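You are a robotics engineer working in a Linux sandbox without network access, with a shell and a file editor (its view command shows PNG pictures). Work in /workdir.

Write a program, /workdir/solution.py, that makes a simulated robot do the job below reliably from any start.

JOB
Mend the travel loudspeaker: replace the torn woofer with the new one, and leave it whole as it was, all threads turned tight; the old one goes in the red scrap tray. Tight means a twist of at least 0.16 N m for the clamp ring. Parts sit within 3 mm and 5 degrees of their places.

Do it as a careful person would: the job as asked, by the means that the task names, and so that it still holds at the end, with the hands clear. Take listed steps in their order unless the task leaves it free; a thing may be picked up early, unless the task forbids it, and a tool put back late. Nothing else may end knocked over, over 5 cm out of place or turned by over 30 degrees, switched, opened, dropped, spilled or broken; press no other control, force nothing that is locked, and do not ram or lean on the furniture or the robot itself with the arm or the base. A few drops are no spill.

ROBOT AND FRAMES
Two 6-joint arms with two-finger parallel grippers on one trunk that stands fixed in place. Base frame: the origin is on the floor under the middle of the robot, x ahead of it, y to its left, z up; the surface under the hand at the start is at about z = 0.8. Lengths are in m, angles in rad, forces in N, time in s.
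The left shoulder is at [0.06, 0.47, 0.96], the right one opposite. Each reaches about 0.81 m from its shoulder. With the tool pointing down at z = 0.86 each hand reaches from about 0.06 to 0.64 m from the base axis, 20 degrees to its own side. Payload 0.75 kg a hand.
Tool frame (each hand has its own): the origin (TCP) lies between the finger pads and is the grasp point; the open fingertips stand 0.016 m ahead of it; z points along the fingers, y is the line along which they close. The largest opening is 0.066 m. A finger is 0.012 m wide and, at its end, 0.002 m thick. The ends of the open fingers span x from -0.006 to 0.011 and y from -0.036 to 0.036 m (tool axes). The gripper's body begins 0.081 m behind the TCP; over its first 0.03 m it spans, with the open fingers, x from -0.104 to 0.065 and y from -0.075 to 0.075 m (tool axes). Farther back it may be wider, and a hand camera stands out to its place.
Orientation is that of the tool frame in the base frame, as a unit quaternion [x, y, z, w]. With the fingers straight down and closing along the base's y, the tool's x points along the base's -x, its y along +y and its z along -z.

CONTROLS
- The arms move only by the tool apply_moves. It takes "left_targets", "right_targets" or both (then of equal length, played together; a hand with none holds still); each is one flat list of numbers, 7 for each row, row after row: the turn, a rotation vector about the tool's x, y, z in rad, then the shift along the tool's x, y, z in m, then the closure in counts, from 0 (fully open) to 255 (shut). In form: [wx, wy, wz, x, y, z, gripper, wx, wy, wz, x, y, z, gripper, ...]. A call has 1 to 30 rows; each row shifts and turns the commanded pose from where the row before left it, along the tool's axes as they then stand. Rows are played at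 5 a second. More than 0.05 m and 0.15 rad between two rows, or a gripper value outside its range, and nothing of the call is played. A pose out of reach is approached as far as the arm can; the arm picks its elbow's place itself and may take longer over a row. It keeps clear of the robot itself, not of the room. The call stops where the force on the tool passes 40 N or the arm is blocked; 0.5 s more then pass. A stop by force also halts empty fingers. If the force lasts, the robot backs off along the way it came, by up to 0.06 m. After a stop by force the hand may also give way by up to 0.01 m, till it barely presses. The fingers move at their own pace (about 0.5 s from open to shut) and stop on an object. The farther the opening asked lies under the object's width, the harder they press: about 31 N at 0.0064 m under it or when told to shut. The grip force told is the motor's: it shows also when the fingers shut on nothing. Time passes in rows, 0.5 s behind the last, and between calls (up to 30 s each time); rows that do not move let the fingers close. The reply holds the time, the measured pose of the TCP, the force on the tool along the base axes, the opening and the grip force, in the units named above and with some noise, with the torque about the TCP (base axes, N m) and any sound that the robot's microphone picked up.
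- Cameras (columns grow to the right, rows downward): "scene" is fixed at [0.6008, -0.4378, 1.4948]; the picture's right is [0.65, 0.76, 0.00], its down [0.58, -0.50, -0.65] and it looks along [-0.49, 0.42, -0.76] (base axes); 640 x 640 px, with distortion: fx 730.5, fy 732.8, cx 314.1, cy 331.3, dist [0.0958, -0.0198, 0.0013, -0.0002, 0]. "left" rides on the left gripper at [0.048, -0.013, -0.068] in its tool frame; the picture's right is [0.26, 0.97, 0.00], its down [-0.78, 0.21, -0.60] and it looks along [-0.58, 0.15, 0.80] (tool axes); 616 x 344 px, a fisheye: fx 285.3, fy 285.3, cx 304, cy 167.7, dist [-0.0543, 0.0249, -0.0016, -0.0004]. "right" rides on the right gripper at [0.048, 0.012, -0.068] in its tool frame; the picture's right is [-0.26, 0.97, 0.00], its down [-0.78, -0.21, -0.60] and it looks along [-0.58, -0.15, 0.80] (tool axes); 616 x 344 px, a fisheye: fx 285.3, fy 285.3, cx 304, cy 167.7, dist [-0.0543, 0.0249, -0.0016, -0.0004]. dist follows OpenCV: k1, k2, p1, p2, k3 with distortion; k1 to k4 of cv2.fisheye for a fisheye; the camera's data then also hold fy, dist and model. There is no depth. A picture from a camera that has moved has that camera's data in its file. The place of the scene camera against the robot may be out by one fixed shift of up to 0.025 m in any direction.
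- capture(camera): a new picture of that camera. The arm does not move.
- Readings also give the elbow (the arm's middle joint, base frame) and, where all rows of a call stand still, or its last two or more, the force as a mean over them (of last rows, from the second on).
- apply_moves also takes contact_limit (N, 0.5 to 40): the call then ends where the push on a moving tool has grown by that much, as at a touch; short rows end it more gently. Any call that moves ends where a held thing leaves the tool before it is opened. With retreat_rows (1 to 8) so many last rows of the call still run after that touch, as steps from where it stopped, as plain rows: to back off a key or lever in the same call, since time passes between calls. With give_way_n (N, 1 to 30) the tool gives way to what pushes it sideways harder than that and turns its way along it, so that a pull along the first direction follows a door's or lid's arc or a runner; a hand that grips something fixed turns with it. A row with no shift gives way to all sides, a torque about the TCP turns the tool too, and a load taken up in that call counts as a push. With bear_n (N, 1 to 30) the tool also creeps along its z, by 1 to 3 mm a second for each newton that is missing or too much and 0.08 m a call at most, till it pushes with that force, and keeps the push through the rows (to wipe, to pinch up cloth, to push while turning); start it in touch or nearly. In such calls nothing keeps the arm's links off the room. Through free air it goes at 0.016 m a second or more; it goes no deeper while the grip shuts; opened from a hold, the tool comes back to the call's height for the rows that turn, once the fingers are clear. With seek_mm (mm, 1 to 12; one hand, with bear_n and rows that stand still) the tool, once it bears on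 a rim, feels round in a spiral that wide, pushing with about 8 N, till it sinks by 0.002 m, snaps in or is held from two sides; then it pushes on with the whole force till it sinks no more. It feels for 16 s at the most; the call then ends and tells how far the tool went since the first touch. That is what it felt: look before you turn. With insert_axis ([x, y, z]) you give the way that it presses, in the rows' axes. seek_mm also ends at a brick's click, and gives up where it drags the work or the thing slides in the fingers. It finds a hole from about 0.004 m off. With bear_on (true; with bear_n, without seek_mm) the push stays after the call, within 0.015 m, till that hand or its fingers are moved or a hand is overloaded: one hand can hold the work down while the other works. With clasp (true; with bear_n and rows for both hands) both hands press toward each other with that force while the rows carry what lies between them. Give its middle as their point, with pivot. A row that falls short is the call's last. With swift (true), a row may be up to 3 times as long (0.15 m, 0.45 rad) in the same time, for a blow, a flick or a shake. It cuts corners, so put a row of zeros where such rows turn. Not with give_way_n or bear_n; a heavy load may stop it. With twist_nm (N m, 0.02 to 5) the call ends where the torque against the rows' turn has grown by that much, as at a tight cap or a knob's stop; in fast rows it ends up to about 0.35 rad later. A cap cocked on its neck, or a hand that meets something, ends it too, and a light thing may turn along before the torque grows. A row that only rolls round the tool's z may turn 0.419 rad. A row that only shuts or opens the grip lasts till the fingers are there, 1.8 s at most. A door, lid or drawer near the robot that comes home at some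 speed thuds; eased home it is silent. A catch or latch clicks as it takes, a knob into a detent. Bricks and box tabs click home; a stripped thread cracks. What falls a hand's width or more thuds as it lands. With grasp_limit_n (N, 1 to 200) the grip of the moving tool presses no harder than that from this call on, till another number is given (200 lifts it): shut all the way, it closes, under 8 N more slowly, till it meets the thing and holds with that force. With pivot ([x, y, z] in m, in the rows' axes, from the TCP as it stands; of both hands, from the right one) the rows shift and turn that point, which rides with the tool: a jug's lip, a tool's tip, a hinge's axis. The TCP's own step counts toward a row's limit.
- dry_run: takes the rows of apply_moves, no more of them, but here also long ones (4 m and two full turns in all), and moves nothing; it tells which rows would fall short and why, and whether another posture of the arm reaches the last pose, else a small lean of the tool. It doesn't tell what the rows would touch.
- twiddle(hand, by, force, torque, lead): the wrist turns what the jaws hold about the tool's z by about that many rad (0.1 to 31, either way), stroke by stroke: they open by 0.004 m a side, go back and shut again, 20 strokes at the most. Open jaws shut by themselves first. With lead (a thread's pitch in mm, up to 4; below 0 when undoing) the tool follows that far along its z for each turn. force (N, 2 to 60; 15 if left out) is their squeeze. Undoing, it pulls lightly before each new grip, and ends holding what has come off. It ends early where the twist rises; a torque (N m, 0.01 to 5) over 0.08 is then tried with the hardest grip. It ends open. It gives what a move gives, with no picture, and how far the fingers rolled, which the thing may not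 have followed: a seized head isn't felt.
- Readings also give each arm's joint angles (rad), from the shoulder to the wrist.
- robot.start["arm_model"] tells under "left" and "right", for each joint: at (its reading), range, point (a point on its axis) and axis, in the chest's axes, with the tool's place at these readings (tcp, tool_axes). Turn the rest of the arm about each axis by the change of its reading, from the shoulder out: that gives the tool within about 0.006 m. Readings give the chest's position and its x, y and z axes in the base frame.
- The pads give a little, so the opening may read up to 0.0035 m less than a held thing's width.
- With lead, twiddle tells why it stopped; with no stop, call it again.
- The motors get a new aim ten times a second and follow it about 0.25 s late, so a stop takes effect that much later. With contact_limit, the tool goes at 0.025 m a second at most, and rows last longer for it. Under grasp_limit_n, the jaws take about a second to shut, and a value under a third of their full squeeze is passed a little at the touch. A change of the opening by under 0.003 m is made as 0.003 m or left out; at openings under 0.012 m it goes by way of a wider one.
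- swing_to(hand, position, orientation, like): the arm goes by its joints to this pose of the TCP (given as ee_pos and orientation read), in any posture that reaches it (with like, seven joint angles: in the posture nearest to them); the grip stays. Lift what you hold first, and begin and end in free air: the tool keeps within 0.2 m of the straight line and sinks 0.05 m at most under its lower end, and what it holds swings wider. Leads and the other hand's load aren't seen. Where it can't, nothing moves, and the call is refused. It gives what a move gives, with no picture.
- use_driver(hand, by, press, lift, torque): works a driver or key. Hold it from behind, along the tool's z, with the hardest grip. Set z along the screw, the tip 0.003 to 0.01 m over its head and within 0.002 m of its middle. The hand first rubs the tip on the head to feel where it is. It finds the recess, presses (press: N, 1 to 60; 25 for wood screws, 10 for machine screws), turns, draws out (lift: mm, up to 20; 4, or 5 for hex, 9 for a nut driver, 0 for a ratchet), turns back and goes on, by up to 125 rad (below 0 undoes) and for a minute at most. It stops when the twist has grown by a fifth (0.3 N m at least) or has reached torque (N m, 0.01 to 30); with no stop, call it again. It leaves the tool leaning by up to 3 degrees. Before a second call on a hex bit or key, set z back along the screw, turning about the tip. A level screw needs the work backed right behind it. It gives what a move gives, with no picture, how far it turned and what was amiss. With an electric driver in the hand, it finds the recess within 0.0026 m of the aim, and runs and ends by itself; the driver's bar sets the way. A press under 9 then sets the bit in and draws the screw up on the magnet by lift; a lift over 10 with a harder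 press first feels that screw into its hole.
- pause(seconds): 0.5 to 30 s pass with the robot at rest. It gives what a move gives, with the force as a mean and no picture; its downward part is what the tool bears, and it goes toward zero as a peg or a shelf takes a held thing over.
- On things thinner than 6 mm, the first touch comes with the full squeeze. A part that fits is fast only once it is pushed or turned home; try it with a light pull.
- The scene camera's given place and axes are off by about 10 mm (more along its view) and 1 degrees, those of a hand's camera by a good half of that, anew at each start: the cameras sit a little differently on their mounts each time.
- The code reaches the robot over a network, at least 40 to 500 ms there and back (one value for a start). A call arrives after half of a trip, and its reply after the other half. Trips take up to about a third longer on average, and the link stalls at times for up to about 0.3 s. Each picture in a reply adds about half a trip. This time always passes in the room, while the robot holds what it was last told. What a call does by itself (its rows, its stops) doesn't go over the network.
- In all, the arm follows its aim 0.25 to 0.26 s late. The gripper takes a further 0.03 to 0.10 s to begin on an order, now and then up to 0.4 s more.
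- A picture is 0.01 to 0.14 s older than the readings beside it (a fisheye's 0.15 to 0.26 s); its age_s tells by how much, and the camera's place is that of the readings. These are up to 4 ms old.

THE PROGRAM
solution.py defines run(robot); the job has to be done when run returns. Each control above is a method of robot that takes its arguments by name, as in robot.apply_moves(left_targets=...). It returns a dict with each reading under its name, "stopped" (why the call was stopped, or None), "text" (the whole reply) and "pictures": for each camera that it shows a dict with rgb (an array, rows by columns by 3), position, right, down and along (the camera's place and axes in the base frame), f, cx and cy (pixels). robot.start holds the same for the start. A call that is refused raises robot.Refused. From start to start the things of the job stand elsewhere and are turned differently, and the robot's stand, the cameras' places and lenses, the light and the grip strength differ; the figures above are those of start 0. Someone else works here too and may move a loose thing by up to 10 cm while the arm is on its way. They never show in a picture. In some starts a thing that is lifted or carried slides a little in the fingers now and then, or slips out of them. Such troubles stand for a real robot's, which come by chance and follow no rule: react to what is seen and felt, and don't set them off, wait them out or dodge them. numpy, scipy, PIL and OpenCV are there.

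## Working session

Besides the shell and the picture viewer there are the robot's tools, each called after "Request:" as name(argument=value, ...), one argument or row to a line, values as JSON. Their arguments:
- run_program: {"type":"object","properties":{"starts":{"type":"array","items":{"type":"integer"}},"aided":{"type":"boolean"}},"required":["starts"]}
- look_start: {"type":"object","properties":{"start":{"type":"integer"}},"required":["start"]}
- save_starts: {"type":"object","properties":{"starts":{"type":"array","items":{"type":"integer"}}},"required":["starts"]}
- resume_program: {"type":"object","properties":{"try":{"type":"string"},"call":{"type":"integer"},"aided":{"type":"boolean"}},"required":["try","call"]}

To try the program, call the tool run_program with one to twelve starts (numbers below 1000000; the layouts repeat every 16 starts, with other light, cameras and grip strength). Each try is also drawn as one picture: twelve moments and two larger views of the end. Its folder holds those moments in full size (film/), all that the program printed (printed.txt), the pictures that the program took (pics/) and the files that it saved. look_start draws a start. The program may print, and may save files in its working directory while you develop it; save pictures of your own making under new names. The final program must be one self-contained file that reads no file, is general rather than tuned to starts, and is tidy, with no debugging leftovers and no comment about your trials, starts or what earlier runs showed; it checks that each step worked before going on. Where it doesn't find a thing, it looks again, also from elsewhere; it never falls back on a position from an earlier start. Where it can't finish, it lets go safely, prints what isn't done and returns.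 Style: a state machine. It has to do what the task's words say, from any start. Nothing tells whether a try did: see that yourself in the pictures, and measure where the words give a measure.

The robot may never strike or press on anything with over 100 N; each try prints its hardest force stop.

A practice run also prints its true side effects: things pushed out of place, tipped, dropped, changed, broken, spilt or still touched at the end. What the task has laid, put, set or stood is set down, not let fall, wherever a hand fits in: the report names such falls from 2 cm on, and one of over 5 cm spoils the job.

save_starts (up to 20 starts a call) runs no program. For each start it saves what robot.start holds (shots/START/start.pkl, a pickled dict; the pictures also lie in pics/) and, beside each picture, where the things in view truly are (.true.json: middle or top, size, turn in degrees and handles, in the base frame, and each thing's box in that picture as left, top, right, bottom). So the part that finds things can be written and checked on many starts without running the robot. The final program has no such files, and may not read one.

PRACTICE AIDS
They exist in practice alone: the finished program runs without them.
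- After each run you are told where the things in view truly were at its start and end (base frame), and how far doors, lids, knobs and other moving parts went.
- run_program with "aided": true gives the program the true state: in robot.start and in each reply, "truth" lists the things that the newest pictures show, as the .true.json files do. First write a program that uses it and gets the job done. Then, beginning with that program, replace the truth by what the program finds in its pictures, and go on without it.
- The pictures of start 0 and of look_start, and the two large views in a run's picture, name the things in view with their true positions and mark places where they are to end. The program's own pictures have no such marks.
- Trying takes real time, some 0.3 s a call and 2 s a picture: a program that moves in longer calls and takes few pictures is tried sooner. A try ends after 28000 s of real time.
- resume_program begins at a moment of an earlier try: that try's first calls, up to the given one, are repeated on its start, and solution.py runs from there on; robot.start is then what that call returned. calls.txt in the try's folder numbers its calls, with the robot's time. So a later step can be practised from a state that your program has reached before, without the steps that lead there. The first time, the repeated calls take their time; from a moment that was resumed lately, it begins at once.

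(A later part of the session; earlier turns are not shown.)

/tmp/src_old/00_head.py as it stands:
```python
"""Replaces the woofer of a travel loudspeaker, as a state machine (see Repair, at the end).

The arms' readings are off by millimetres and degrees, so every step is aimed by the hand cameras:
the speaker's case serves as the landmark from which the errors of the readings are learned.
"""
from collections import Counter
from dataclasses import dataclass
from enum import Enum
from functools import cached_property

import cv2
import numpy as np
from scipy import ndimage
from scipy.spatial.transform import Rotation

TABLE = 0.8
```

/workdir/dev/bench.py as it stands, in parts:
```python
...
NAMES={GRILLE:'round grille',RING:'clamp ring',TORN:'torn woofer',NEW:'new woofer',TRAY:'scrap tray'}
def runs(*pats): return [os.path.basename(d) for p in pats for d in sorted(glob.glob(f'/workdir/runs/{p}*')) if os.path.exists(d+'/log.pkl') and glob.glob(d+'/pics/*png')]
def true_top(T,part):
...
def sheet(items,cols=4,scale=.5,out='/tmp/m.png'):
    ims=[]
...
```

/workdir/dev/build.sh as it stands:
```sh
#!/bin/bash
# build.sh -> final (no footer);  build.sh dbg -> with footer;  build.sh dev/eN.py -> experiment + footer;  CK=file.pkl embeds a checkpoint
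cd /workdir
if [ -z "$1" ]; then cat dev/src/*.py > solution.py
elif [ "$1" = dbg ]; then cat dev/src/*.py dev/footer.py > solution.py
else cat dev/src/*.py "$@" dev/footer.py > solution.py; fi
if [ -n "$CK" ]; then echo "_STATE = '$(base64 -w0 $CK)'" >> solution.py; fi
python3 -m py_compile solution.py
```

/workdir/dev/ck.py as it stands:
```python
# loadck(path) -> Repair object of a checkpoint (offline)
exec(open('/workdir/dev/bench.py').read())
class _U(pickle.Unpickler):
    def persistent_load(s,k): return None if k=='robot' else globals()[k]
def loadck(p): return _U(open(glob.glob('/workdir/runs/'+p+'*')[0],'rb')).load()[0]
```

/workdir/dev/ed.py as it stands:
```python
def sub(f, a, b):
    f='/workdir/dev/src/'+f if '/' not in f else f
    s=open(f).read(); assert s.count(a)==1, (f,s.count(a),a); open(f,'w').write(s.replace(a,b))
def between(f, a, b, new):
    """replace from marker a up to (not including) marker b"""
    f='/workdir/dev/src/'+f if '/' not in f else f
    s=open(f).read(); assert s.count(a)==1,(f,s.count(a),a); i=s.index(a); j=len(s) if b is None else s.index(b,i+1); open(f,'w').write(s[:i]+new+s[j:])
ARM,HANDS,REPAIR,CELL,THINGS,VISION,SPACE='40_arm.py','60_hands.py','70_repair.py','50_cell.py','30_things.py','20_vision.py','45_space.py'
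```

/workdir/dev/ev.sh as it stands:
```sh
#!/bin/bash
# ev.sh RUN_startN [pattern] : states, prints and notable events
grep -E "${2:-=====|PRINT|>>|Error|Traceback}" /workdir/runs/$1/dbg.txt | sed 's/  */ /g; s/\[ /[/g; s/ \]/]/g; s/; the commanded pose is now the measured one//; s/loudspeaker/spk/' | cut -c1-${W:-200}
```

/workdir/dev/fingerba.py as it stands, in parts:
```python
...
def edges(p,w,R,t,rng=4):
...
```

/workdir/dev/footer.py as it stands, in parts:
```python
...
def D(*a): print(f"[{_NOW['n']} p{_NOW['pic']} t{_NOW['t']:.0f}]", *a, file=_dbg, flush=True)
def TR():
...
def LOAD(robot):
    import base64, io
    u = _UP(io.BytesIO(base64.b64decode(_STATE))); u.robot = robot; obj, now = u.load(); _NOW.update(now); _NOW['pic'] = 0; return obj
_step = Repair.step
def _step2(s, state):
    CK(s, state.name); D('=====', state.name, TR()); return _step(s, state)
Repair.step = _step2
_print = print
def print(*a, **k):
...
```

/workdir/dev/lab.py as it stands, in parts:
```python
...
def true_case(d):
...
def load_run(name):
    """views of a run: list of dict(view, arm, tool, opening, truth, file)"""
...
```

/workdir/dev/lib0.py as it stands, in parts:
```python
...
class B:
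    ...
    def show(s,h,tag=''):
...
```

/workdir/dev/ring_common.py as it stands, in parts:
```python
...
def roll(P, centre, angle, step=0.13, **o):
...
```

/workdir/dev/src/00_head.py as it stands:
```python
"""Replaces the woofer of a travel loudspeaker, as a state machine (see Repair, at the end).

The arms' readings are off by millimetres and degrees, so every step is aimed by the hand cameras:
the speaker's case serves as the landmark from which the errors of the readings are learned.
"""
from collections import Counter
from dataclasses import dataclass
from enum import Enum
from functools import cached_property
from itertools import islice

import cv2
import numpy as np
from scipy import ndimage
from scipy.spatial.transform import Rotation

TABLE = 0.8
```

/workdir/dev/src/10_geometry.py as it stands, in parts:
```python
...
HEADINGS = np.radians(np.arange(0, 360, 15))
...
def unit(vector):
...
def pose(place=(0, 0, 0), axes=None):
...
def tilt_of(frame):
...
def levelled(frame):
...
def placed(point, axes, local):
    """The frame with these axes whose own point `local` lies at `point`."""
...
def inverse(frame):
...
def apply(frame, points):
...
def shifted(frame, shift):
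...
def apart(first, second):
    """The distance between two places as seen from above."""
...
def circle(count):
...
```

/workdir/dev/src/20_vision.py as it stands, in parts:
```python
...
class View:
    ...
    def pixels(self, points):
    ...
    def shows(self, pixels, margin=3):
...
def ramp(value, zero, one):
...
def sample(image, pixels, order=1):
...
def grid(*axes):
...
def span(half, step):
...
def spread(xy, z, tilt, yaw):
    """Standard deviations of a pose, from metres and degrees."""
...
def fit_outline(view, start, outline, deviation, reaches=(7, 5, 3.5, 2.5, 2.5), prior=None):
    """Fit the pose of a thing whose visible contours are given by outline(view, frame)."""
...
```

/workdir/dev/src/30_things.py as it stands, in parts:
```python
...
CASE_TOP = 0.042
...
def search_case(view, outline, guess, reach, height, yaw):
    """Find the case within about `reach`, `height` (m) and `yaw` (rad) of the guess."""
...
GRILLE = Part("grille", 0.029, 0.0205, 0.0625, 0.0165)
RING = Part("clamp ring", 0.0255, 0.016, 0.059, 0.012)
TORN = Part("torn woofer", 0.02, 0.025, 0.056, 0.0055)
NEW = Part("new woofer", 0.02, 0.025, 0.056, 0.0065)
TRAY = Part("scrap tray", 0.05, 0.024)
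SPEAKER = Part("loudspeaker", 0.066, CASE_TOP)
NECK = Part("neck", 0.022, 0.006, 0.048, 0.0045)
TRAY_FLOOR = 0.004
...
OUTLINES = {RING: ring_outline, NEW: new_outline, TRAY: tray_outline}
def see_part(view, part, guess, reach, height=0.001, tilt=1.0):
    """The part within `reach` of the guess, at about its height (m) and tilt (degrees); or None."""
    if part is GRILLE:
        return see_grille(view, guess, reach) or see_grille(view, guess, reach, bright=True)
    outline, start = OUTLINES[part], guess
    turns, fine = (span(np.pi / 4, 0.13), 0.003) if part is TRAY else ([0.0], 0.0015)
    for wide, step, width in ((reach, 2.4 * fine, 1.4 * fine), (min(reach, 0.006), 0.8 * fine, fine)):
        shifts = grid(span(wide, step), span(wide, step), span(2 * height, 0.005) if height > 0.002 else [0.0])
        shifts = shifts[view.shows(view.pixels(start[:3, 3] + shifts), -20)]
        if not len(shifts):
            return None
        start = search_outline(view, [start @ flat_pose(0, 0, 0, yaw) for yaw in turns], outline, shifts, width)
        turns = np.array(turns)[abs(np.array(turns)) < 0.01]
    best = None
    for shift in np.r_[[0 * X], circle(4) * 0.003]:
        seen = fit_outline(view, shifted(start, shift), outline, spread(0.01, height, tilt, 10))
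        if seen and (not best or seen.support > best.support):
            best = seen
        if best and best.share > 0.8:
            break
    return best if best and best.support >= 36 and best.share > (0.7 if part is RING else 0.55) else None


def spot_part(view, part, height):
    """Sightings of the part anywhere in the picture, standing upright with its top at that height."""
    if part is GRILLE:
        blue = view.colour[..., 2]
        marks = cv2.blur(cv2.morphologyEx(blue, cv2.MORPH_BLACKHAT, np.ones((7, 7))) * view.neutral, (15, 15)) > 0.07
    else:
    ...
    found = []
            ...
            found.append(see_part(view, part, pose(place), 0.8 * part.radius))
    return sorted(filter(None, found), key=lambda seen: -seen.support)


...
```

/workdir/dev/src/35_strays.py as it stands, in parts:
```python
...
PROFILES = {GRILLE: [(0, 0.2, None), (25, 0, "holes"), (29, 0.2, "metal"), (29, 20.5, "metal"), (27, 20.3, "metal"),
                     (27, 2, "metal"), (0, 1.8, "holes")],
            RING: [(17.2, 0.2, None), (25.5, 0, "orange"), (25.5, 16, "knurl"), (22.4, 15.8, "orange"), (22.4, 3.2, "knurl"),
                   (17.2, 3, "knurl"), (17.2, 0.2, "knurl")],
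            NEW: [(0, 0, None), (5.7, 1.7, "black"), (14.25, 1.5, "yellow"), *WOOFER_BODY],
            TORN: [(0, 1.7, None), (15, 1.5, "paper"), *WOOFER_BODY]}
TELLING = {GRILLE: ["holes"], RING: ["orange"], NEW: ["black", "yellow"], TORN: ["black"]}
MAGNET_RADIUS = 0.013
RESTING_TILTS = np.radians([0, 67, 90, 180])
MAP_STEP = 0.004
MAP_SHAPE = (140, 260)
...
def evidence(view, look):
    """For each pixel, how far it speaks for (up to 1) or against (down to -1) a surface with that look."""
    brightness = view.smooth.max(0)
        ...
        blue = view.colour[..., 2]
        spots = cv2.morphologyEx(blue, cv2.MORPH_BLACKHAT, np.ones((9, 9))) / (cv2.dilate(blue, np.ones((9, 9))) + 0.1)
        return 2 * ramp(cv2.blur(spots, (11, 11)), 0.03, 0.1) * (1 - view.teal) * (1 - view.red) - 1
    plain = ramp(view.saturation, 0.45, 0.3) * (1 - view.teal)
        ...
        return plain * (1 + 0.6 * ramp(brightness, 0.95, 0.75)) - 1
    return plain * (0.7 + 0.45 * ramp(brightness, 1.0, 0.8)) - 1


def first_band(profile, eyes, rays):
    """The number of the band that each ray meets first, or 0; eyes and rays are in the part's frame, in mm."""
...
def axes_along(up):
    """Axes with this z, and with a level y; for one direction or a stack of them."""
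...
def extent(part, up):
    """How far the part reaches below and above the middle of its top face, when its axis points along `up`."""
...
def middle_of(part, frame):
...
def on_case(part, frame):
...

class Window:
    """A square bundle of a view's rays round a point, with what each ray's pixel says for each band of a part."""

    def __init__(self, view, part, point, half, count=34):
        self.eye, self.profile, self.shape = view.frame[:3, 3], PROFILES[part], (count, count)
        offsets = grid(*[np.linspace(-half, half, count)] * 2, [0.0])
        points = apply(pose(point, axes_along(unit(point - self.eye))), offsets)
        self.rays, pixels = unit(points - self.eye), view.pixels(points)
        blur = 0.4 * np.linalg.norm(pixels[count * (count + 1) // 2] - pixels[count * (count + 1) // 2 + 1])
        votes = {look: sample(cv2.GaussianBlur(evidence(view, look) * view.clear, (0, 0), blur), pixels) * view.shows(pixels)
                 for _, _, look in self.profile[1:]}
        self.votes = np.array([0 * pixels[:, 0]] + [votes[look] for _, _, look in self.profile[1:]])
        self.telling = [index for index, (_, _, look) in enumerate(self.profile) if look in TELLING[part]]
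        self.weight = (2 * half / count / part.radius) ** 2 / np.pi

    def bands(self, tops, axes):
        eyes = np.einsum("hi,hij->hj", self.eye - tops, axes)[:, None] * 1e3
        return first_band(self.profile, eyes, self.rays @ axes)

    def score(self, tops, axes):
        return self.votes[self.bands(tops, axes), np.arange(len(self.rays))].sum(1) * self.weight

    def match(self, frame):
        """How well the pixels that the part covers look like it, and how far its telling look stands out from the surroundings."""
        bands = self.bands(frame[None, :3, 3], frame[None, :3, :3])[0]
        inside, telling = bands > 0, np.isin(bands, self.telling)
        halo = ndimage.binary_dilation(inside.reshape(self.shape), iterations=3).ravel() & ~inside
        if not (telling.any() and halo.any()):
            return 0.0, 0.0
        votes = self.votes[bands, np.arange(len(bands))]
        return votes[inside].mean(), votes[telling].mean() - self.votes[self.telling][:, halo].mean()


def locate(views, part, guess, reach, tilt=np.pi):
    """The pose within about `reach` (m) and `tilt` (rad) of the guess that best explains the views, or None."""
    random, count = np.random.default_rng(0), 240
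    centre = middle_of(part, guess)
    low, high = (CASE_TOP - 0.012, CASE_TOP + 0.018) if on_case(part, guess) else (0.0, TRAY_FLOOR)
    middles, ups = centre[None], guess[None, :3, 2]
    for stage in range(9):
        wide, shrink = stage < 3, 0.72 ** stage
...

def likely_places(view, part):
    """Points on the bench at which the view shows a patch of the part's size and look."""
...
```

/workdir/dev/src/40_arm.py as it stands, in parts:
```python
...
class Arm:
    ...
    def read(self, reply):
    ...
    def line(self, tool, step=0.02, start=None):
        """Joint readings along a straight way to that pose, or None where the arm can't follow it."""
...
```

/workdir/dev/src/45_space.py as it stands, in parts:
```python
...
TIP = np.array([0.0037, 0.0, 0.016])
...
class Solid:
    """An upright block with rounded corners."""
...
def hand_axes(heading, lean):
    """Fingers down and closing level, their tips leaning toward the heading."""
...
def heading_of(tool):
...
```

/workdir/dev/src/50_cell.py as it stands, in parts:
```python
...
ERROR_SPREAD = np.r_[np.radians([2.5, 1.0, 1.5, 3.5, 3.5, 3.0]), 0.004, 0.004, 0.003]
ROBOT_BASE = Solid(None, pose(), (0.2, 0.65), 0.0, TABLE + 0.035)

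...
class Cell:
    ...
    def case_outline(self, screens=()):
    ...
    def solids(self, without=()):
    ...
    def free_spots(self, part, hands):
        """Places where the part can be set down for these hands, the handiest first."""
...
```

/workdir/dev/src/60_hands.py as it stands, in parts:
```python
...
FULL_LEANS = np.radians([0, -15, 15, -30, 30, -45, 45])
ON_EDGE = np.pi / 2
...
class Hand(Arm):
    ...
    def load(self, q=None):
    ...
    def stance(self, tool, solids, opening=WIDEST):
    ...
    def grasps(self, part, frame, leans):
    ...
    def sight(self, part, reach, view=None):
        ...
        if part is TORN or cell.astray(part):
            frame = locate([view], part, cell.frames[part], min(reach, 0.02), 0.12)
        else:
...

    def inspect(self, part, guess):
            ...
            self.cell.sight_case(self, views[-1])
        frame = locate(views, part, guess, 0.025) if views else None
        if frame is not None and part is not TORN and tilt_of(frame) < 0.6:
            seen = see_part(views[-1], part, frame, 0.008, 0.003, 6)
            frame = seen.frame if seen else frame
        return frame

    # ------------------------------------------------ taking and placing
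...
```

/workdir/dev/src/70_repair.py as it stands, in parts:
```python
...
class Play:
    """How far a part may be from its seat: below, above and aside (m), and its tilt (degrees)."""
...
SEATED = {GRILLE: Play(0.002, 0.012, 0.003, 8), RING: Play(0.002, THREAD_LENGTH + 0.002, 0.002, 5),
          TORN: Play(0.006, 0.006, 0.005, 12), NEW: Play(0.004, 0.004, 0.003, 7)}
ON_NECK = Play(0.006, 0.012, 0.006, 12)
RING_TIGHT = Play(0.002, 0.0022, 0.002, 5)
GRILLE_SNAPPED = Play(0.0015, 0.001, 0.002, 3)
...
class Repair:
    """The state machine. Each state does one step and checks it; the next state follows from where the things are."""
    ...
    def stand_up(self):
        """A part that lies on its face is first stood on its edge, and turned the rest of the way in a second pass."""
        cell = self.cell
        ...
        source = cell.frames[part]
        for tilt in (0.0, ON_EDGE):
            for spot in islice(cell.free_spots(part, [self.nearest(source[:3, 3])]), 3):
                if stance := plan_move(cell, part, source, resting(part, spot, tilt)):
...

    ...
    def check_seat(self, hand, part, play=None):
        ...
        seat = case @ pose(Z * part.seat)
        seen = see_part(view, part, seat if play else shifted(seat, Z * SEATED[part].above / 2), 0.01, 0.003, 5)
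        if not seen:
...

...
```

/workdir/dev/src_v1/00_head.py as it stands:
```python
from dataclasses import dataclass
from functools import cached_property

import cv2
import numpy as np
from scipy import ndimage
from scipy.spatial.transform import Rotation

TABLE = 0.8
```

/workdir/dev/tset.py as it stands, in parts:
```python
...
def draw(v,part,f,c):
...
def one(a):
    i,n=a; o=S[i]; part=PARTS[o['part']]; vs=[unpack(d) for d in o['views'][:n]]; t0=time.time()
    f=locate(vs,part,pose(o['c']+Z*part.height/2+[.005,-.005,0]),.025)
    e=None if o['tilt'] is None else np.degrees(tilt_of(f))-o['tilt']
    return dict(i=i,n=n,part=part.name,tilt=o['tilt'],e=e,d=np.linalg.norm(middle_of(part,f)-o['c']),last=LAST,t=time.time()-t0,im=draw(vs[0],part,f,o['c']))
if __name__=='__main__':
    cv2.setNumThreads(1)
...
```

```bash
cd /workdir; cat > /tmp/ed6.py <<'EOF'
exec(open('/workdir/dev/ed.py').read())
STR='35_strays.py'
sub('00_head.py','from scipy import ndimage\n','from scipy import ndimage, signal\n')
between(STR, 'class Window:', 'def likely_places', '''class Window:
    """A square bundle of a view's rays round a point, with what their pixels say for each look of a part and for edges."""

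    def __init__(self, view, part, point, half, count):
        self.part, self.point, self.count, self.pitch = part, point, count, 2 * half / (count - 1)
        self.eye = view.frame[:3, 3]
        self.axes = axes_along(unit(point - self.eye))
        points = apply(pose(point, self.axes), grid(*[np.linspace(-half, half, count)] * 2, [0.0]))
        self.rays, pixels = unit(points - self.eye), view.pixels(points).reshape(count, count, 2)
        blur = 0.45 * self.pitch * view.focal[0] / np.linalg.norm(point - self.eye)
        looks = list(dict.fromkeys(look for _, _, look in PROFILES[part]))
        self.faces = np.array([looks.index(look) for _, _, look in PROFILES[part]])
        votes = [sample(cv2.GaussianBlur(evidence(view, look), (0, 0), blur), pixels) for look in looks[1:]]
        shades = np.log([sample(cv2.GaussianBlur(shade, (0, 0), blur), pixels) + 0.1 for shade in cv2.split(view.colour)])
        steps = [np.tanh(np.linalg.norm(shades - np.roll(shades, -1, axis), axis=0) / STEP) - BASE for axis in (1, 2)]
        self.shown = view.shows(pixels) * sample(view.clear, pixels)
        self.images = np.r_[np.minimum(votes, CAP), steps] * self.shown
        size = part.radius / self.pitch
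        self.weights = np.r_[np.full(len(votes), 1 / (np.pi * size ** 2)), [EDGE / (8 * size)] * 2]

    def layers(self, middles, ups):
        """For each pose of the part, where its looks and its edges would show."""
        axes = axes_along(ups)
        eyes = np.einsum("hi,hij->hj", self.eye - middles - ups * self.part.height / 2, axes)[:, None] * 1e3
        faces = self.faces[first_band(PROFILES[self.part], eyes, self.rays @ axes)].reshape(-1, self.count, self.count)
        return np.stack([faces == face for face in range(1, self.faces.max() + 1)]
                        + [faces != np.roll(faces, -1, axis) for axis in (1, 2)], 1)

    def score(self, middles, ups):
        return (self.layers(middles, ups) * self.images).sum((2, 3)) @ self.weights

    def scan(self, middles, ups):
        """Rough scores for many places (columns) with each axis (rows), got by sliding its layers over the window."""
        layers = self.layers(self.point, ups)[..., ::-1, ::-1] * self.weights[:, None, None]
        maps = signal.fftconvolve(layers, self.images[None], "same", axes=(2, 3)).sum(1)
        cells = (middles - self.point) @ self.axes[:, :2] / self.pitch + self.count // 2
        return np.array([sample(image.T, places) for image, places in zip(maps, cells)])

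    def match(self, middle, up):
        """The mean vote for the part's looks and for its edges."""
        layers = self.layers(middle[None], up[None])[0]
        votes, weights = (layers * self.images).sum((1, 2)), (layers * (0.2 + 0.8 * self.shown)).sum((1, 2)) + 1e-9
        return votes[:-2].sum() / weights[:-2].sum(), votes[-2:].sum() / weights[-2:].sum()


STEP, BASE, CAP, EDGE = 0.5, 0.35, 0.4, 1.0


def locate(views, part, guess, reach, any_tilt=True):
    """The pose within about `reach` of the guess that best explains the views, or None."""
    centre = middle_of(part, guess)
    low, high = TABLE + np.array([CASE_TOP - 0.012, CASE_TOP + 0.018] if on_case(part, guess) else [0.0, TRAY_FLOOR])

    def rest_height(ups):
        return extent(part, ups)[0] - ups[:, 2] * part.height / 2

    def leaning(ups):
        return 0.2 * np.minimum(abs(np.arccos(ups[:, 2:].clip(-1, 1)) - RESTING_TILTS).min(1), 0.25)

    ups = ALL_AXES if any_tilt else guess[None, :3, 2]
    places = grid(centre[0] + span(reach, 0.002), centre[1] + span(reach, 0.002), np.arange(low + 0.002, high, 0.008))
    middles = places + Z * rest_height(ups)[:, None, None]
    scores = np.mean([Window(view, part, centre, 1.3 * part.radius + reach, 49).scan(middles, ups) for view in views], axis=0)
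    best = np.argsort(leaning(ups) - scores.max(1))[:30]
    middles, ups = middles[best, scores[best].argmax(1)], ups[best]
    windows = [Window(view, part, middles[0], 1.3 * part.radius + 0.008, 41) for view in views]
    random = np.random.default_rng(0)
    for stage, scatter in enumerate(0.7 ** np.arange(6)):
        picks = random.integers(len(middles), size=200)
        middles = np.r_[middles, middles[picks] + random.normal(0, 0.002 * scatter, (len(picks), 3))]
        ups = np.r_[ups, unit(ups[picks] + random.normal(0, (0.12 if any_tilt else 0.03) * scatter, (len(picks), 3)))]
        foot = middles[:, 2] - rest_height(ups)
        score = np.mean([window.score(middles, ups) for window in windows], axis=0)
        best = np.argsort(20 * abs(foot - foot.clip(low, high)) + leaning(ups) - score)[:20 - 3 * stage]
        middles, ups = middles[best], ups[best]
    global LAST
    LAST = np.mean([window.match(middles[0], ups[0]) for window in windows], axis=0)
    return placed(middles[0], axes_along(ups[0]), -Z * part.height / 2)


''')
sub(STR,'''MAP_STEP = 0.004''','''ALL_AXES = np.concatenate([circle(int(32 * np.sin(tilt)) + 1) * np.sin(tilt) + Z * np.cos(tilt) for tilt in np.linspace(0, np.pi, 17)])
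MAP_STEP = 0.004''')
sub(HANDS,"min(reach, 0.02), 0.12)","min(reach, 0.02), any_tilt=False)")
EOF
python3 /tmp/ed6.py; OMP_NUM_THREADS=1 python3 dev/tset.py
```

```text
torn woofer bad single 2 / 17 pair 0 / 10 tilt err [1.35 6.09] t 1.9
   true [[0.17, 0.28, 0.31], [0.05, 0.12, 0.17]] false [[0.27, 0.39, 0.39], [0.02, 0.19, 0.33]]
new woofer bad single 2 / 19 pair 1 / 11 tilt err [1.23 3.83] t 2.1
   true [[-0.0, 0.03, 0.26], [0.2, 0.25, 0.3]] false [[0.21, 0.3, 0.32], [0.08, 0.32, 0.43]]
clamp ring bad single 2 / 15 pair 0 / 6 tilt err [0.97 2.03] t 1.5
   true [[0.23, 0.34, 0.36], [0.25, 0.3, 0.33]] false [[0.06, 0.17, 0.19], [0.19, 0.29, 0.31]]
grille bad single 8 / 21 pair 1 / 5 tilt err [3.56 7.21] t 1.4
   true [[0.18, 0.24, 0.28], [-0.12, -0.03, 0.06]] false [[0.12, 0.21, 0.24], [0.19, 0.26, 0.32]]
```

View /tmp/m.png

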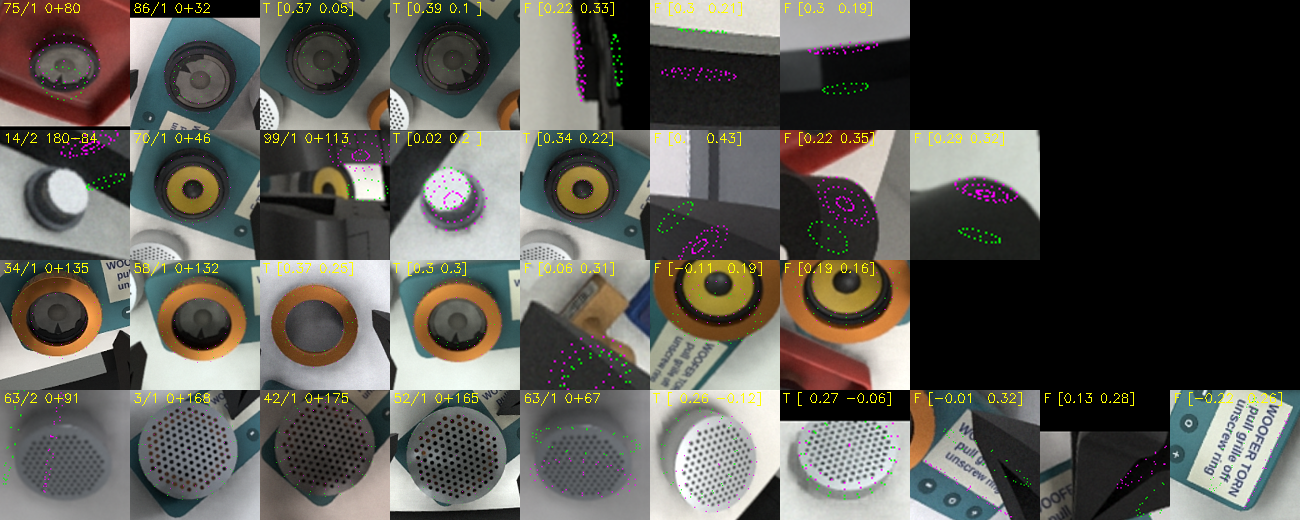

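```bash
cd /workdir; cat > /tmp/ed7.py <<'EOF'
exec(open('/workdir/dev/ed.py').read())
STR='35_strays.py'
between(STR, '    def match(self, middle, up):', 'STEP, BASE', '''    def match(self, middle, up):
        """The mean vote for the part's looks, and that for its edges in each of eight sectors round it."""
        layers = self.layers(middle[None], up[None])[0]
        cells = np.indices(layers.shape[1:]).T - np.mean(np.nonzero(layers[:-2].any(0)), axis=1)
        sectors = (np.angle(cells @ [1, 1j]).T * 4 / np.pi).round().astype(int) % 8
        votes, weights = layers * self.images, layers * self.shown + 1e-6
        edges = [np.bincount(sectors.ravel(), image[-2:].sum(0).ravel(), 8) for image in (votes, weights)]
        return votes[:-2].sum() / weights[:-2].sum(), edges[0] / (edges[1] + 3)


''')
sub(STR,'''    LAST = np.mean([window.match(middles[0], ups[0]) for window in windows], axis=0)
''','''    m = [window.match(middles[0], ups[0]) for window in windows]
    LAST = np.mean([(a, np.sort(b)[:3].mean(), np.sort(b)[2]) for a, b in m], axis=0)
''')
sub(STR,'''    middles = places + Z''','''    places = places[places[:, 0] > min(BENCH_EDGE, centre[0])]
    middles = places + Z''')
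sub(STR,'''MAGNET_RADIUS = 0.013''','''BENCH_EDGE = 0.2
MAGNET_RADIUS = 0.013''')
sub(CELL,"Solid(None, pose(), (0.2, 0.65)","Solid(None, pose(), (BENCH_EDGE, 0.65)")
sub(STR,"return plain * (0.7 + 0.45 * ramp(brightness, 1.0, 0.8)) - 1","return plain * (0.95 + 0.2 * ramp(brightness, 1.0, 0.8)) - 1")
EOF
python3 /tmp/ed7.py; OMP_NUM_THREADS=1 python3 dev/tset.py tn
```

```text
torn woofer bad single 2 / 17 pair 0 / 10 tilt err [1.35 6.09] t 1.7
   true [[0.17, 0.28, 0.31], [-0.03, 0.0, 0.06], [0.01, 0.06, 0.1]] false [[0.3, 0.39, 0.39], [-0.2, -0.05, 0.0], [-0.15, 0.0, 0.03]]
new woofer bad single 2 / 19 pair 0 / 11 tilt err [1.15 4.16] t 2.0
   true [[0.03, 0.11, 0.26], [-0.06, 0.05, 0.14], [0.09, 0.12, 0.2]] false [[0.22, 0.37, 0.39], [-0.12, 0.0, 0.0], [-0.05, 0.0, 0.0]]
```

View /tmp/m.png

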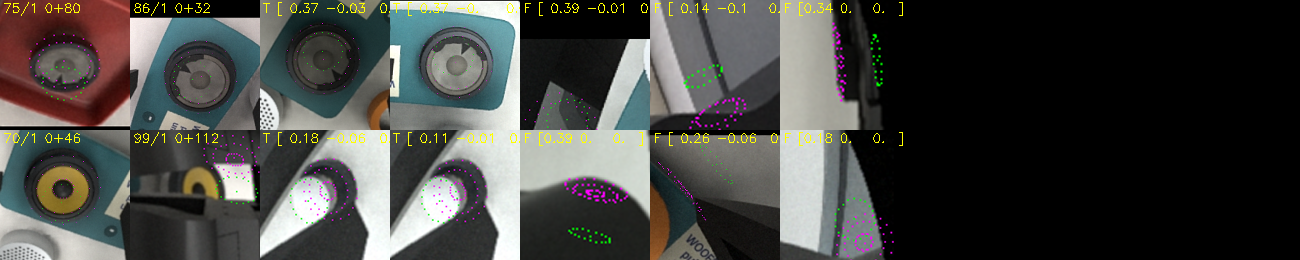

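```bash
cd /workdir; cat > /tmp/ed8.py <<'EOF'
exec(open('/workdir/dev/ed.py').read())
STR='35_strays.py'
between(STR, '    def match(self, middle, up):', 'def locate', '''    def match(self, middle, up):
        """The mean vote for the part's looks, and the vote for its edges that holds on three quarters of its sides."""
        layers = self.layers(middle[None], up[None])[0]
        cells = np.indices(layers.shape[1:]).T - np.mean(np.nonzero(layers[:-2].any(0)), axis=1)
        sectors = (np.angle(cells @ [1, 1j]).T * 4 / np.pi).round().astype(int) % 8
        votes, weights = layers * self.images, layers * self.shown + 1e-6
        edges, counts = (np.bincount(sectors.ravel(), image[-2:].sum(0).ravel(), 8) for image in (votes, weights))
        return votes[:-2].sum() / weights[:-2].sum(), np.sort((edges - 0.3) / (counts + 3))[2]


''')
sub(STR,"/ STEP) - BASE","/ 0.5) - 0.35"); sub(STR,"np.minimum(votes, CAP)","np.minimum(votes, 0.4)"); sub(STR,"[EDGE / (8 * size)]","[1 / (8 * size)]")
between(STR,'    global LAST','def likely_places','''    match = np.mean([window.match(middles[0], ups[0]) for window in windows], axis=0)
    return placed(middles[0], axes_along(ups[0]), -Z * part.height / 2) if all(match > LEAST_MATCH[part]) else None


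def identify(views, part, guess):
    """The pose of a part that may lie anyhow: from its sharp marks where its top faces up, else from its whole shape."""
    frame = locate(views, part, guess, 0.025)
    rough = guess if frame is None else frame
    starts = [pose(middle_of(part, rough) + Z * part.height / 2)] + [rough] * bool(0.1 < tilt_of(rough) < 0.7)
    for view in views if part is not TORN else ():
        for start in starts:
            seen = see_part(view, part, start, 0.012, 0.003, 6)
            if seen and seen.share > 0.75 and seen.frame[2, 3] > TABLE + part.height - 0.007:
                return seen.frame
    return frame


''')
sub(STR,'''BENCH_EDGE = 0.2
''','''LEAST_MATCH = {GRILLE: (0.17, -0.3), RING: (0.2, -0.03), NEW: (0.0, -0.03), TORN: (0.0, -0.03)}
BENCH_EDGE = 0.2
''')
sub(HANDS,'''        frame = locate(views, part, guess, 0.025) if views else None
        if frame is not None and part is not TORN and tilt_of(frame) < 0.6:
            seen = see_part(views[-1], part, frame, 0.008, 0.003, 6)
            frame = seen.frame if seen else frame
        return frame
''','''        return identify(views, part, guess) if views else None
''')
sub(THINGS,"    return sorted(filter(None, found), key=lambda seen: -seen.support)","    return sorted((seen for seen in found if seen and seen.share > 0.75), key=lambda seen: -seen.support)")
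s=open('/workdir/dev/tset.py').read()
a=s.index("    f=locate(vs"); b=s.index("if __name__")
s=s[:a]+'''    g=pose(o['c']+Z*part.height/2+[.005,-.005,0]); f=identify(vs,part,g)
    bad=(f is not None) if o['tilt'] is None else (f is None or abs(np.degrees(tilt_of(f))-o['tilt'])>10 or np.linalg.norm(middle_of(part,f)-o['c'])>.016)
    return dict(i=i,n=n,part=part.name,tilt=o['tilt'],bad=bad,got=None if f is None else round(np.degrees(tilt_of(f))),t=time.time()-t0,im=draw(vs[0],part,g if f is None else f,o['c']))
if __name__=='__main__':
    cv2.setNumThreads(1)
    jobs=[(i,n) for i,o in enumerate(S) for n in range(1,len(o['views'])+1) if not sys.argv[1:] or o['part'][0] in sys.argv[1]]
    R=mp.Pool(2).map(one,jobs,4)
    print(sorted(Counter((r['part'][0],'F' if r['tilt'] is None else r['n'],bool(r['bad'])) for r in R).items(),key=str))
    sheet([(f"{r['part'][0]}{r['i']}/{r['n']} {r['tilt']}>{r['got']}",r['im']) for r in R if r['bad']][:30],10,1)
'''
open('/workdir/dev/tset.py','w').write(s)
EOF
python3 /tmp/ed8.py; OMP_NUM_THREADS=1 python3 dev/tset.py
```

```text
[(('c', 'F', False), 3), (('c', 1, False), 14), (('c', 1, True), 1), (('c', 2, False), 6), (('g', 'F', False), 12), (('g', 'F', True), 8), (('g', 1, False), 20), (('g', 1, True), 1), (('g', 2, False), 4), (('g', 2, True), 1), (('n', 'F', False), 21), (('n', 1, False), 18), (('n', 1, True), 1), (('n', 2, False), 11), (('t', 'F', False), 20), (('t', 'F', True), 1), (('t', 1, False), 13), (('t', 1, True), 4), (('t', 2, False), 10)]
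```

View /tmp/m.png

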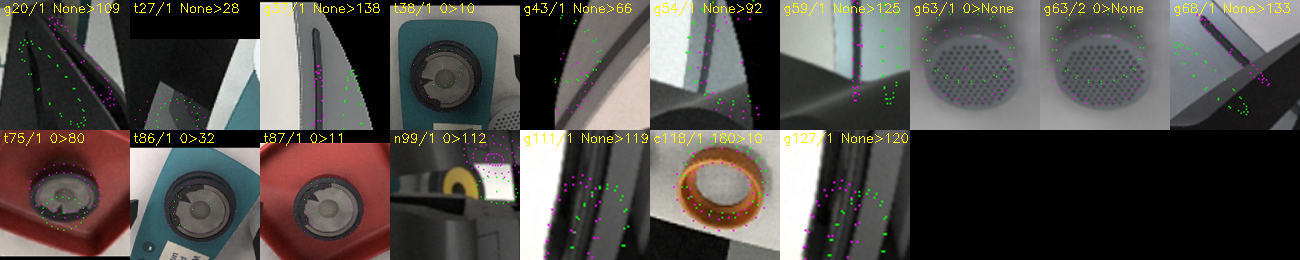

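```bash
cd /workdir; cat > /tmp/ed9.py <<'EOF'
exec(open('/workdir/dev/ed.py').read())
STR='35_strays.py'
sub(STR,'''        spots = cv2.morphologyEx(blue, cv2.MORPH_BLACKHAT, np.ones((9, 9))) / (cv2.dilate(blue, np.ones((9, 9))) + 0.1)
        return 2 * ramp(cv2.blur(spots, (11, 11)), 0.03, 0.1)''','''        around = np.min([cv2.morphologyEx(blue, cv2.MORPH_CLOSE, line.astype(np.uint8)) for line in LINES], axis=0)
        return 2 * ramp(cv2.blur((around - blue) / (around + 0.1), (11, 11)), 0.012, 0.04)''')
sub(STR,'''BENCH_EDGE = 0.2
''','''LINES = (np.ones((1, 11)), np.ones((11, 1)), np.eye(9), np.eye(9)[::-1])
BENCH_EDGE = 0.2
''')
sub(STR,'''    rough = guess if frame is None else frame
    starts''','''    rough = guess if frame is None else frame
    if part is TORN or (part is RING and tilt_of(rough) > 0.7):
        return frame
    starts''')
sub(STR,"    for view in views if part is not TORN else ():","    for view in views:")
EOF
python3 /tmp/ed9.py; OMP_NUM_THREADS=1 python3 dev/tset.py g
```

```text
[(('g', 'F', False), 17), (('g', 'F', True), 3), (('g', 1, False), 21), (('g', 2, False), 5)]
```

```bash
cd /workdir; cat > /tmp/b11.py <<'EOF'
exec(open('/workdir/dev/bench.py').read())
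# seated parts against the case, in the same picture
for r in runs('05'):
    row={NEW:[],RING:[]}
    for p in load_run(r):
        T,v=p['truth'],p['view']
        if p['opening']<.06 or 'travel loudspeaker' not in T: continue
        tc=true_case(T)
        for part in (NEW,RING):
            if NAMES[part] not in T: continue
            top=true_top(T,part)
            if apart(top[:3,3],tc[:3,3])>.004 or np.linalg.norm(top[:3,3]-v.frame[:3,3])>.16 or top[2,3]>.8645: continue
            if any(NAMES[o] in T and o!=part and apart(true_top(T,o)[:3,3],top[:3,3])<.02 and true_top(T,o)[2,3]>top[2,3] for o in (GRILLE,RING)) or len(row[part])>3: continue
            o=case_outline(part); c=fit_outline(v,search_case(v,o,tc,.012,.006,.1),o,spread(.01,.003,1,6))
            if not c or c.support<60: continue
            seat=levelled(c.frame@pose(Z*NECK.seat))@pose(Z*(top[2,3]-.8-NECK.seat)); s=see_part(v,part,seat,.01,.003,5)
            if s: m=inverse(seat)@s.frame; row[part].append(f"({m[2,3]*1e3:.1f} {np.hypot(*m[:2,3])*1e3:.1f} {np.degrees(tilt_of(m)):.0f})")
    print(r,'new',*row[NEW],'| ring',*row[RING])
EOF
python3 /tmp/b11.py
```

```text
050_start0 new | ring
050_start3 new (1.2 0.7 1) (3.4 0.7 0) | ring (1.2 0.9 1) (0.9 0.8 1) (0.2 0.8 1) (0.3 0.7 1)
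050_start4 new (0.2 0.7 0) | ring (1.1 0.6 1) (1.1 0.5 1) (0.4 0.5 1) (0.7 0.5 1)
050_start5 new (3.2 0.7 0) (3.0 2.4 0) | ring (1.3 0.8 1) (1.0 0.7 1) (0.6 0.8 1) (0.9 0.7 1)
051_start10 new | ring
051_start11 new (-0.5 0.9 0) (-0.4 1.6 1) (0.2 2.2 2) | ring (0.9 0.6 1) (0.9 0.6 0) (0.2 0.6 1) (0.5 0.6 0)
051_start6 new (3.1 0.7 1) (2.8 2.4 1) | ring (0.5 0.5 0) (0.5 0.5 0) (-0.1 0.5 0) (0.1 0.5 0)
051_start7 new | ring (0.6 0.2 1) (2.7 1.0 1) (1.9 0.8 2) (2.2 0.7 2)
051_start8 new | ring (0.8 0.7 1) (0.8 0.6 1) (0.1 0.5 1) (0.3 0.5 1)
051_start9 new | ring (1.2 0.7 1) (1.0 0.7 1) (1.1 0.6 2) (0.6 0.6 2)
052_start10 new | ring
053_start10 new | ring
054_start3 new | ring
055_start9 new | ring
056_start0 new | ring (0.6 0.4 0) (0.6 0.3 0) (-0.2 0.2 1) (0.2 0.2 1)
056_start6 new | ring (0.5 0.5 0) (0.5 0.5 0) (-0.2 0.5 0) (0.1 0.4 0)
057_start0 new | ring (0.5 0.6 0) (0.8 0.5 0) (0.1 0.4 0) (0.3 0.3 0)
057_start6 new (-0.2 0.8 0) | ring (0.4 0.5 0) (0.5 0.5 0) (-0.1 0.5 0) (0.1 0.4 0)
057_start7 new | ring (0.8 0.1 1) (2.7 1.0 0) (1.8 0.7 1) (0.3 0.1 2)
057_start8 new (3.7 1.0 0) (9.0 3.2 0) (3.5 1.7 0) (3.5 1.4 0) | ring (0.8 0.7 1) (0.8 0.5 1) (0.1 0.6 1) (0.4 0.5 1)
```

```bash
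cd /workdir; cat > /tmp/ed10.py <<'EOF'
exec(open('/workdir/dev/ed.py').read())
sub(THINGS,'''    outline, start = OUTLINES[part], guess
''','''    outline, start = OUTLINES[part], guess
    height = min(height, 0.001) if part is NEW else height      # its cone is too small to tell the distance
''')
sub(REPAIR,"seen = see_part(view, part, seat if play else shifted(seat, Z * SEATED[part].above / 2), 0.01, 0.003, 5)","seen = see_part(view, part, seat, 0.01, 0.003, 5)")
sub(REPAIR,"RING_TIGHT = Play(0.002, 0.0022,","RING_TIGHT = Play(0.002, 0.003,")
EOF
python3 /tmp/ed10.py; CK=runs/057_start7/ck_0199_SEARCH.pkl dev/build.sh dbg
```

```text
(no output)
```

Request:
resume_program(
  try="057_start7",
  call=199,
  aided=true,
)

```text
start 7: the program crashed; ended at 367 s after 0 calls; force stops 0; side effects: none; picture: runs/058_start7/film.png
truly, at the start (base frame, m): travel loudspeaker middle [0.281, -0.079, 0.824], turned -51.0 degrees; new woofer middle [0.247, -0.197, 0.812], turned 12.0 degrees; clamp ring middle [0.261, -0.055, 0.851], turned -51.0 degrees; round grille middle [0.261, -0.055, 0.852], turned -51.0 degrees; torn woofer middle [0.262, -0.055, 0.843], turned -51.0 degrees; red scrap tray top [0.29, 0.14, 0.804], turned -87.0 degrees; scrap tray middle [0.29, 0.14, 0.812], turned -87.0 degrees; index card middle [0.54, 0.165, 0.801], turned 0.0 degrees; fault note middle [0.61, 0.02, 0.802], turned -82.0 degrees; bottom cover middle [0.601, -0.1, 0.802], turned -88.0 degrees; rubber stamp middle [0.645, 0.135, 0.833], turned -90.0 degrees
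truly, at the end (base frame, m): travel loudspeaker middle [0.281, -0.079, 0.824], turned -51.0 degrees; new woofer middle [0.212, -0.144, 0.812], turned 59.0 degrees; clamp ring middle [0.386, -0.06, 0.808], turned -15.0 degrees; round grille middle [0.329, 0.013, 0.81], turned -60.0 degrees; torn woofer middle [0.292, 0.139, 0.816], turned -119.0 degrees; red scrap tray top [0.29, 0.14, 0.804], turned -87.0 degrees; scrap tray middle [0.29, 0.14, 0.812], turned -87.0 degrees; bottom cover middle [0.601, -0.1, 0.802], turned -88.0 degrees; screw tray middle [0.55, -0.405, 0.804], turned -90.0 degrees; battery link middle [0.574, -0.439, 0.804], turned -82.0 degrees; fault note middle [0.61, 0.02, 0.802], turned -82.0 degrees; index card middle [0.54, 0.165, 0.801], turned 0.0 degrees; right-channel speaker middle [0.652, -0.392, 0.805], turned -90.0 degrees
truly, parts that move: laptop lid turns from 0 (shut) to 125 (open) degrees: -0 at the start, -0 to -0 on the way, -0 at the end; glue drying box lid turns from 0 (shut) to 100 (open) degrees: -0 at the start, -0 to -0 on the way, -0 at the end
Traceback (most recent call last):
  File "solution.py", line 2475, in run
    try: _run(_Proxy(robot)); D('===== END', TR())
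         ~~~~^^^^^^^^^^^^^^^
  File "solution.py", line 2473, in _run
    r.run()
    ~~~~~^^
  File "solution.py", line 1966, in run
    effort[due[0]] += 1 if self.step(due[0]) else 3
                           ~~~~~~~~~^^^^^^^^
  File "solution.py", line 2449, in _step2
    CK(s, state.name); D('=====', state.name, TR()); return _step(s, state)
                                                            ~~~~~^^^^^^^^^^
  File "solution.py", line 1975, in step
    getattr(self, state.name.lower())()
    ~~~~~~~~~~~~~~~~~~~~~~~~~~~~~~~~~^^
  File "solution.py", line 2029, in search
    for view in self.search_views(part):
                ~~~~~~~~~~~~~~~~~^^^^^^
  File "solution.py", line 2017, in search_views
    elif self.nearest(last[:3, 3]).go_to_view(last[:3, 3], 0.24):
         ~~~~~~~~~~~~~~~~~~~~~~~~~~~~~~~~~~~~^^^^^^^^^^^^^^^^^^^
  File "solution.py", line 1640, in go_to_view
    self.travel(min(choices, key=cost)[0])
    ~~~~~~~~~~~^^^^^^^^^^^^^^^^^^^^^^^^^^^
  File "solution.py", line 1597, in travel
    path = self.route(detour + [goal])
  File "solution.py", line 1574, in route
    path, solids = [self.q], self.cell.solids()
                             ~~~~~~~~~~~~~~~~^^
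  File "solution.py", line 1435, in solids
    top = frame[2, 3] + extent(part, frame[:3, 2])[1]
                        ~~~~~~^^^^^^^^^^^^^^^^^^^^
  File "solution.py", line 801, in extent
    radii, depths = np.array([corner[:2] for corner in PROFILES[part]]).T * 1e-3
                                                       ~~~~~~~~^^^^^^
KeyError: Part(name='scrap tray', radius=0.05, height=0.024, seat=0.0, grip=0.0)
```

```bash
cd /workdir; python3 - <<'EOF'
s=open('/workdir/dev/footer.py').read()
s=s.replace("_NOW['pic'] = 0; return obj","""_NOW['pic'] = 0
    P = {p.name: p for p in (GRILLE, RING, TORN, NEW, TRAY, SPEAKER, NECK)}; c = obj.cell
    c.where, c.frames = ({P[k.name]: v for k, v in d.items()} for d in (c.where, c.frames))
    c.handled, obj.seated, obj.fastened = ({P[k.name] for k in d} for d in (c.handled, obj.seated, obj.fastened))
    for h in obj.hands: h.part = h.part and P[h.part.name]
    return obj""")
s+='''
_identify = identify
def identify(views, part, guess):
    f = _identify(views, part, guess); D('identify', part.name, len(views), guess[:3, 3] * 1e3, None if f is None else (middle_of(part, f) * 1e3, round(np.degrees(tilt_of(f)))), '|', TR().split('|')[{GRILLE: 1, RING: 2, TORN: 3, NEW: 4}[part]] if _NOW['truth'] else ''); return f
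_judge = Repair.judge
def _judge2(s, part, miss):
    D('judge', part.name, miss[:3, 3] * 1e3, round(np.degrees(tilt_of(miss)), 1)); _judge(s, part, miss)
Repair.judge = _judge2
'''
open('/workdir/dev/footer.py','w').write(s)
EOF
sed -i "s/TR().split('|')\[{GRILLE: 1, RING: 2, TORN: 3, NEW: 4}\[part\]\] if _NOW\['truth'\] else ''/[t for t in TR().split('|') if part.name.split()[-1 if part is RING else 0] in t]/" dev/footer.py
CK=runs/057_start7/ck_0199_SEARCH.pkl dev/build.sh dbg
```

```text
(no output)
```

Request:
resume_program(
  try="057_start7",
  call=199,
  aided=true,
)

```text
start 7: the program ran to its end; ended at 422 s after 33 calls; force stops 0; side effects: none; picture: runs/059_start7/film.png
truly, at the start (base frame, m): travel loudspeaker middle [0.281, -0.079, 0.824], turned -51.0 degrees; new woofer middle [0.247, -0.197, 0.812], turned 12.0 degrees; clamp ring middle [0.261, -0.055, 0.851], turned -51.0 degrees; round grille middle [0.261, -0.055, 0.852], turned -51.0 degrees; torn woofer middle [0.262, -0.055, 0.843], turned -51.0 degrees; red scrap tray top [0.29, 0.14, 0.804], turned -87.0 degrees; scrap tray middle [0.29, 0.14, 0.812], turned -87.0 degrees; index card middle [0.54, 0.165, 0.801], turned 0.0 degrees; fault note middle [0.61, 0.02, 0.802], turned -82.0 degrees; bottom cover middle [0.601, -0.1, 0.802], turned -88.0 degrees; rubber stamp middle [0.645, 0.135, 0.833], turned -90.0 degrees
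truly, at the end (base frame, m): travel loudspeaker middle [0.281, -0.079, 0.824], turned -51.0 degrees; new woofer middle [0.212, -0.144, 0.812], turned 59.0 degrees; clamp ring middle [0.386, -0.06, 0.808], turned -15.0 degrees; round grille middle [0.329, 0.013, 0.81], turned -60.0 degrees; torn woofer middle [0.292, 0.139, 0.816], turned -119.0 degrees; red scrap tray top [0.29, 0.14, 0.804], turned -87.0 degrees; screw tray middle [0.55, -0.405, 0.804], turned -90.0 degrees; battery link middle [0.574, -0.439, 0.804], turned -82.0 degrees; right-channel speaker middle [0.652, -0.392, 0.805], turned -90.0 degrees; laptop middle [0.613, -0.7, 0.813], turned -90.0 degrees; port board middle [0.682, -0.542, 0.817], turned -90.0 degrees; scrap tray middle [0.29, 0.14, 0.812], turned -87.0 degrees; laptop lid middle [0.611, -0.7, 0.802], turned to -0.0 degrees (shut 0.0, open 125.0); index card middle [0.54, 0.165, 0.801], turned 0.0 degrees
truly, parts that move: laptop lid turns from 0 (shut) to 125 (open) degrees: -0 at the start, -0 to -0 on the way, -0 at the end
stand a fallen part on the bench: no hand can take the new woofer as it lies
stand a fallen part on the bench: no hand can take the new woofer as it lies
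stand a fallen part on the bench: no hand can take the new woofer as it lies
stand a fallen part on the bench: no hand can take the new woofer as it lies
stand a fallen part on the bench: no hand can take the new woofer as it lies
stand a fallen part on the bench: no hand can take the new woofer as it lies
Not done: stand a fallen part on the bench; put the new woofer in; set the clamp ring on its thread; turn the clamp ring tight; set the grille on; press the grille home; check the work.
```

```bash
cd /workdir; W=200 dev/ev.sh 059_start7 "identify|judge" | head -3; cat >> dev/ck.py <<'EOF'
def loadck(p):
    obj=_U(open(glob.glob('/workdir/runs/'+p+'*')[0],'rb')).load()[0]
    P = {p.name: p for p in (GRILLE, RING, TORN, NEW, TRAY, SPEAKER, NECK)}; c = obj.cell
    c.where, c.frames = ({P[k.name]: v for k, v in d.items()} for d in (c.where, c.frames))
    c.handled, obj.seated, obj.fastened = ({P[k.name] for k in d} for d in (c.handled, obj.seated, obj.fastened))
    for h in obj.hands: h.part = h.part and P[h.part.name]
    return obj
def ang(s):
    t=s.tool; h=heading_of(t); l=np.arctan2(t[:2,2]@[np.cos(h),np.sin(h)],-t[2,2])
    return f"{s.hand.name[0]} h{np.degrees(h):.0f} l{np.degrees(l):.0f} c{s.cost:.2f}"
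EOF
ls runs/059_start7/*.pkl | head -4; cat > /tmp/t.py <<'EOF'
exec(open('/workdir/dev/ck.py').read())
r=loadck('059_start7/ck_020[5-9]_STAND'); c=r.cell; src=c.frames[NEW]; print(src)
for h in c.hands:
    for lean in FULL_LEANS: print(h.name,round(np.degrees(lean)),[ang(s) for s in h.grasps(NEW,src,[lean])][:6])
spots=list(islice(c.free_spots(NEW,[c.right]),4)); print(spots)
for h in c.hands:
  for sp in spots[:2]:
    for lean in (-45,45):
        print(h.name,lean,[round(np.degrees(hd)) for hd in HEADINGS if h.stance(placed(sp+Z*.02,hand_axes(hd,np.radians(lean)),TIP),c.solids([NEW]))])
EOF
python3 /tmp/t.py
```

```text
[207 p4 t391] identify new woofer 2 [220. -132. 827.5] (array([210.5, -147. , 813.8]), 175) | [' new [212 -144 812] y59 t180']
[207 p4 t391] judge new woofer [39.6 -94.6 -54.7] 175.1
runs/059_start7/ck_0199_SEARCH.pkl
runs/059_start7/ck_0207_STAND_UP.pkl
runs/059_start7/ck_0211_STAND_UP.pkl
runs/059_start7/ck_0215_STAND_UP.pkl
[[-0.77 -0.64  0.07  0.21]
 [-0.63  0.77  0.05 -0.15]
 [-0.09  0.   -1.    0.8 ]
 [ 0.    0.    0.    1.  ]]
left 0 []
left -15 []
left 15 []
left -30 []
left 30 []
left -45 []
left 45 []
right 0 ['r h180 l0 c0.41', 'r h-0 l0 c0.58']
right -15 ['r h-0 l-15 c0.67']
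right 15 ['r h180 l15 c0.52']
right -30 ['r h-0 l-30 c0.79']
right 30 ['r h180 l30 c0.87']
right -45 []
right 45 []
[array([ 0.36, -0.18,  0.8 ]), array([ 0.34, -0.19,  0.8 ]), array([ 0.31, -0.2 ,  0.8 ]), array([ 0.38, -0.16,  0.8 ])]
left -45 []
left 45 []
left -45 []
left 45 []
right -45 [0, 15, 30, 270, 285, 300, 315, 330, 345]
right 45 [90, 105, 120, 135, 150, 165, 180, 195, 210]
right -45 [0, 15, 30, 270, 285, 300, 315, 330, 345]
right 45 [90, 105, 120, 135, 150, 165, 180, 195]
```

```bash
cd /workdir; cat > /tmp/ed11.py <<'EOF'
exec(open('/workdir/dev/ed.py').read())
sub(REPAIR,'''        """A part that lies on its face is first stood on its edge, and turned the rest of the way in a second pass."""''','''        """A part that lies on its face takes more passes: it is stood on its edge, if need be after a move to open bench."""''')
sub(REPAIR,"        for tilt in (0.0, ON_EDGE):\n","        for tilt in (0.0, ON_EDGE, tilt_of(source)):\n")
EOF
python3 /tmp/ed11.py; CK=runs/057_start7/ck_0199_SEARCH.pkl dev/build.sh dbg
```

```text
(no output)
```

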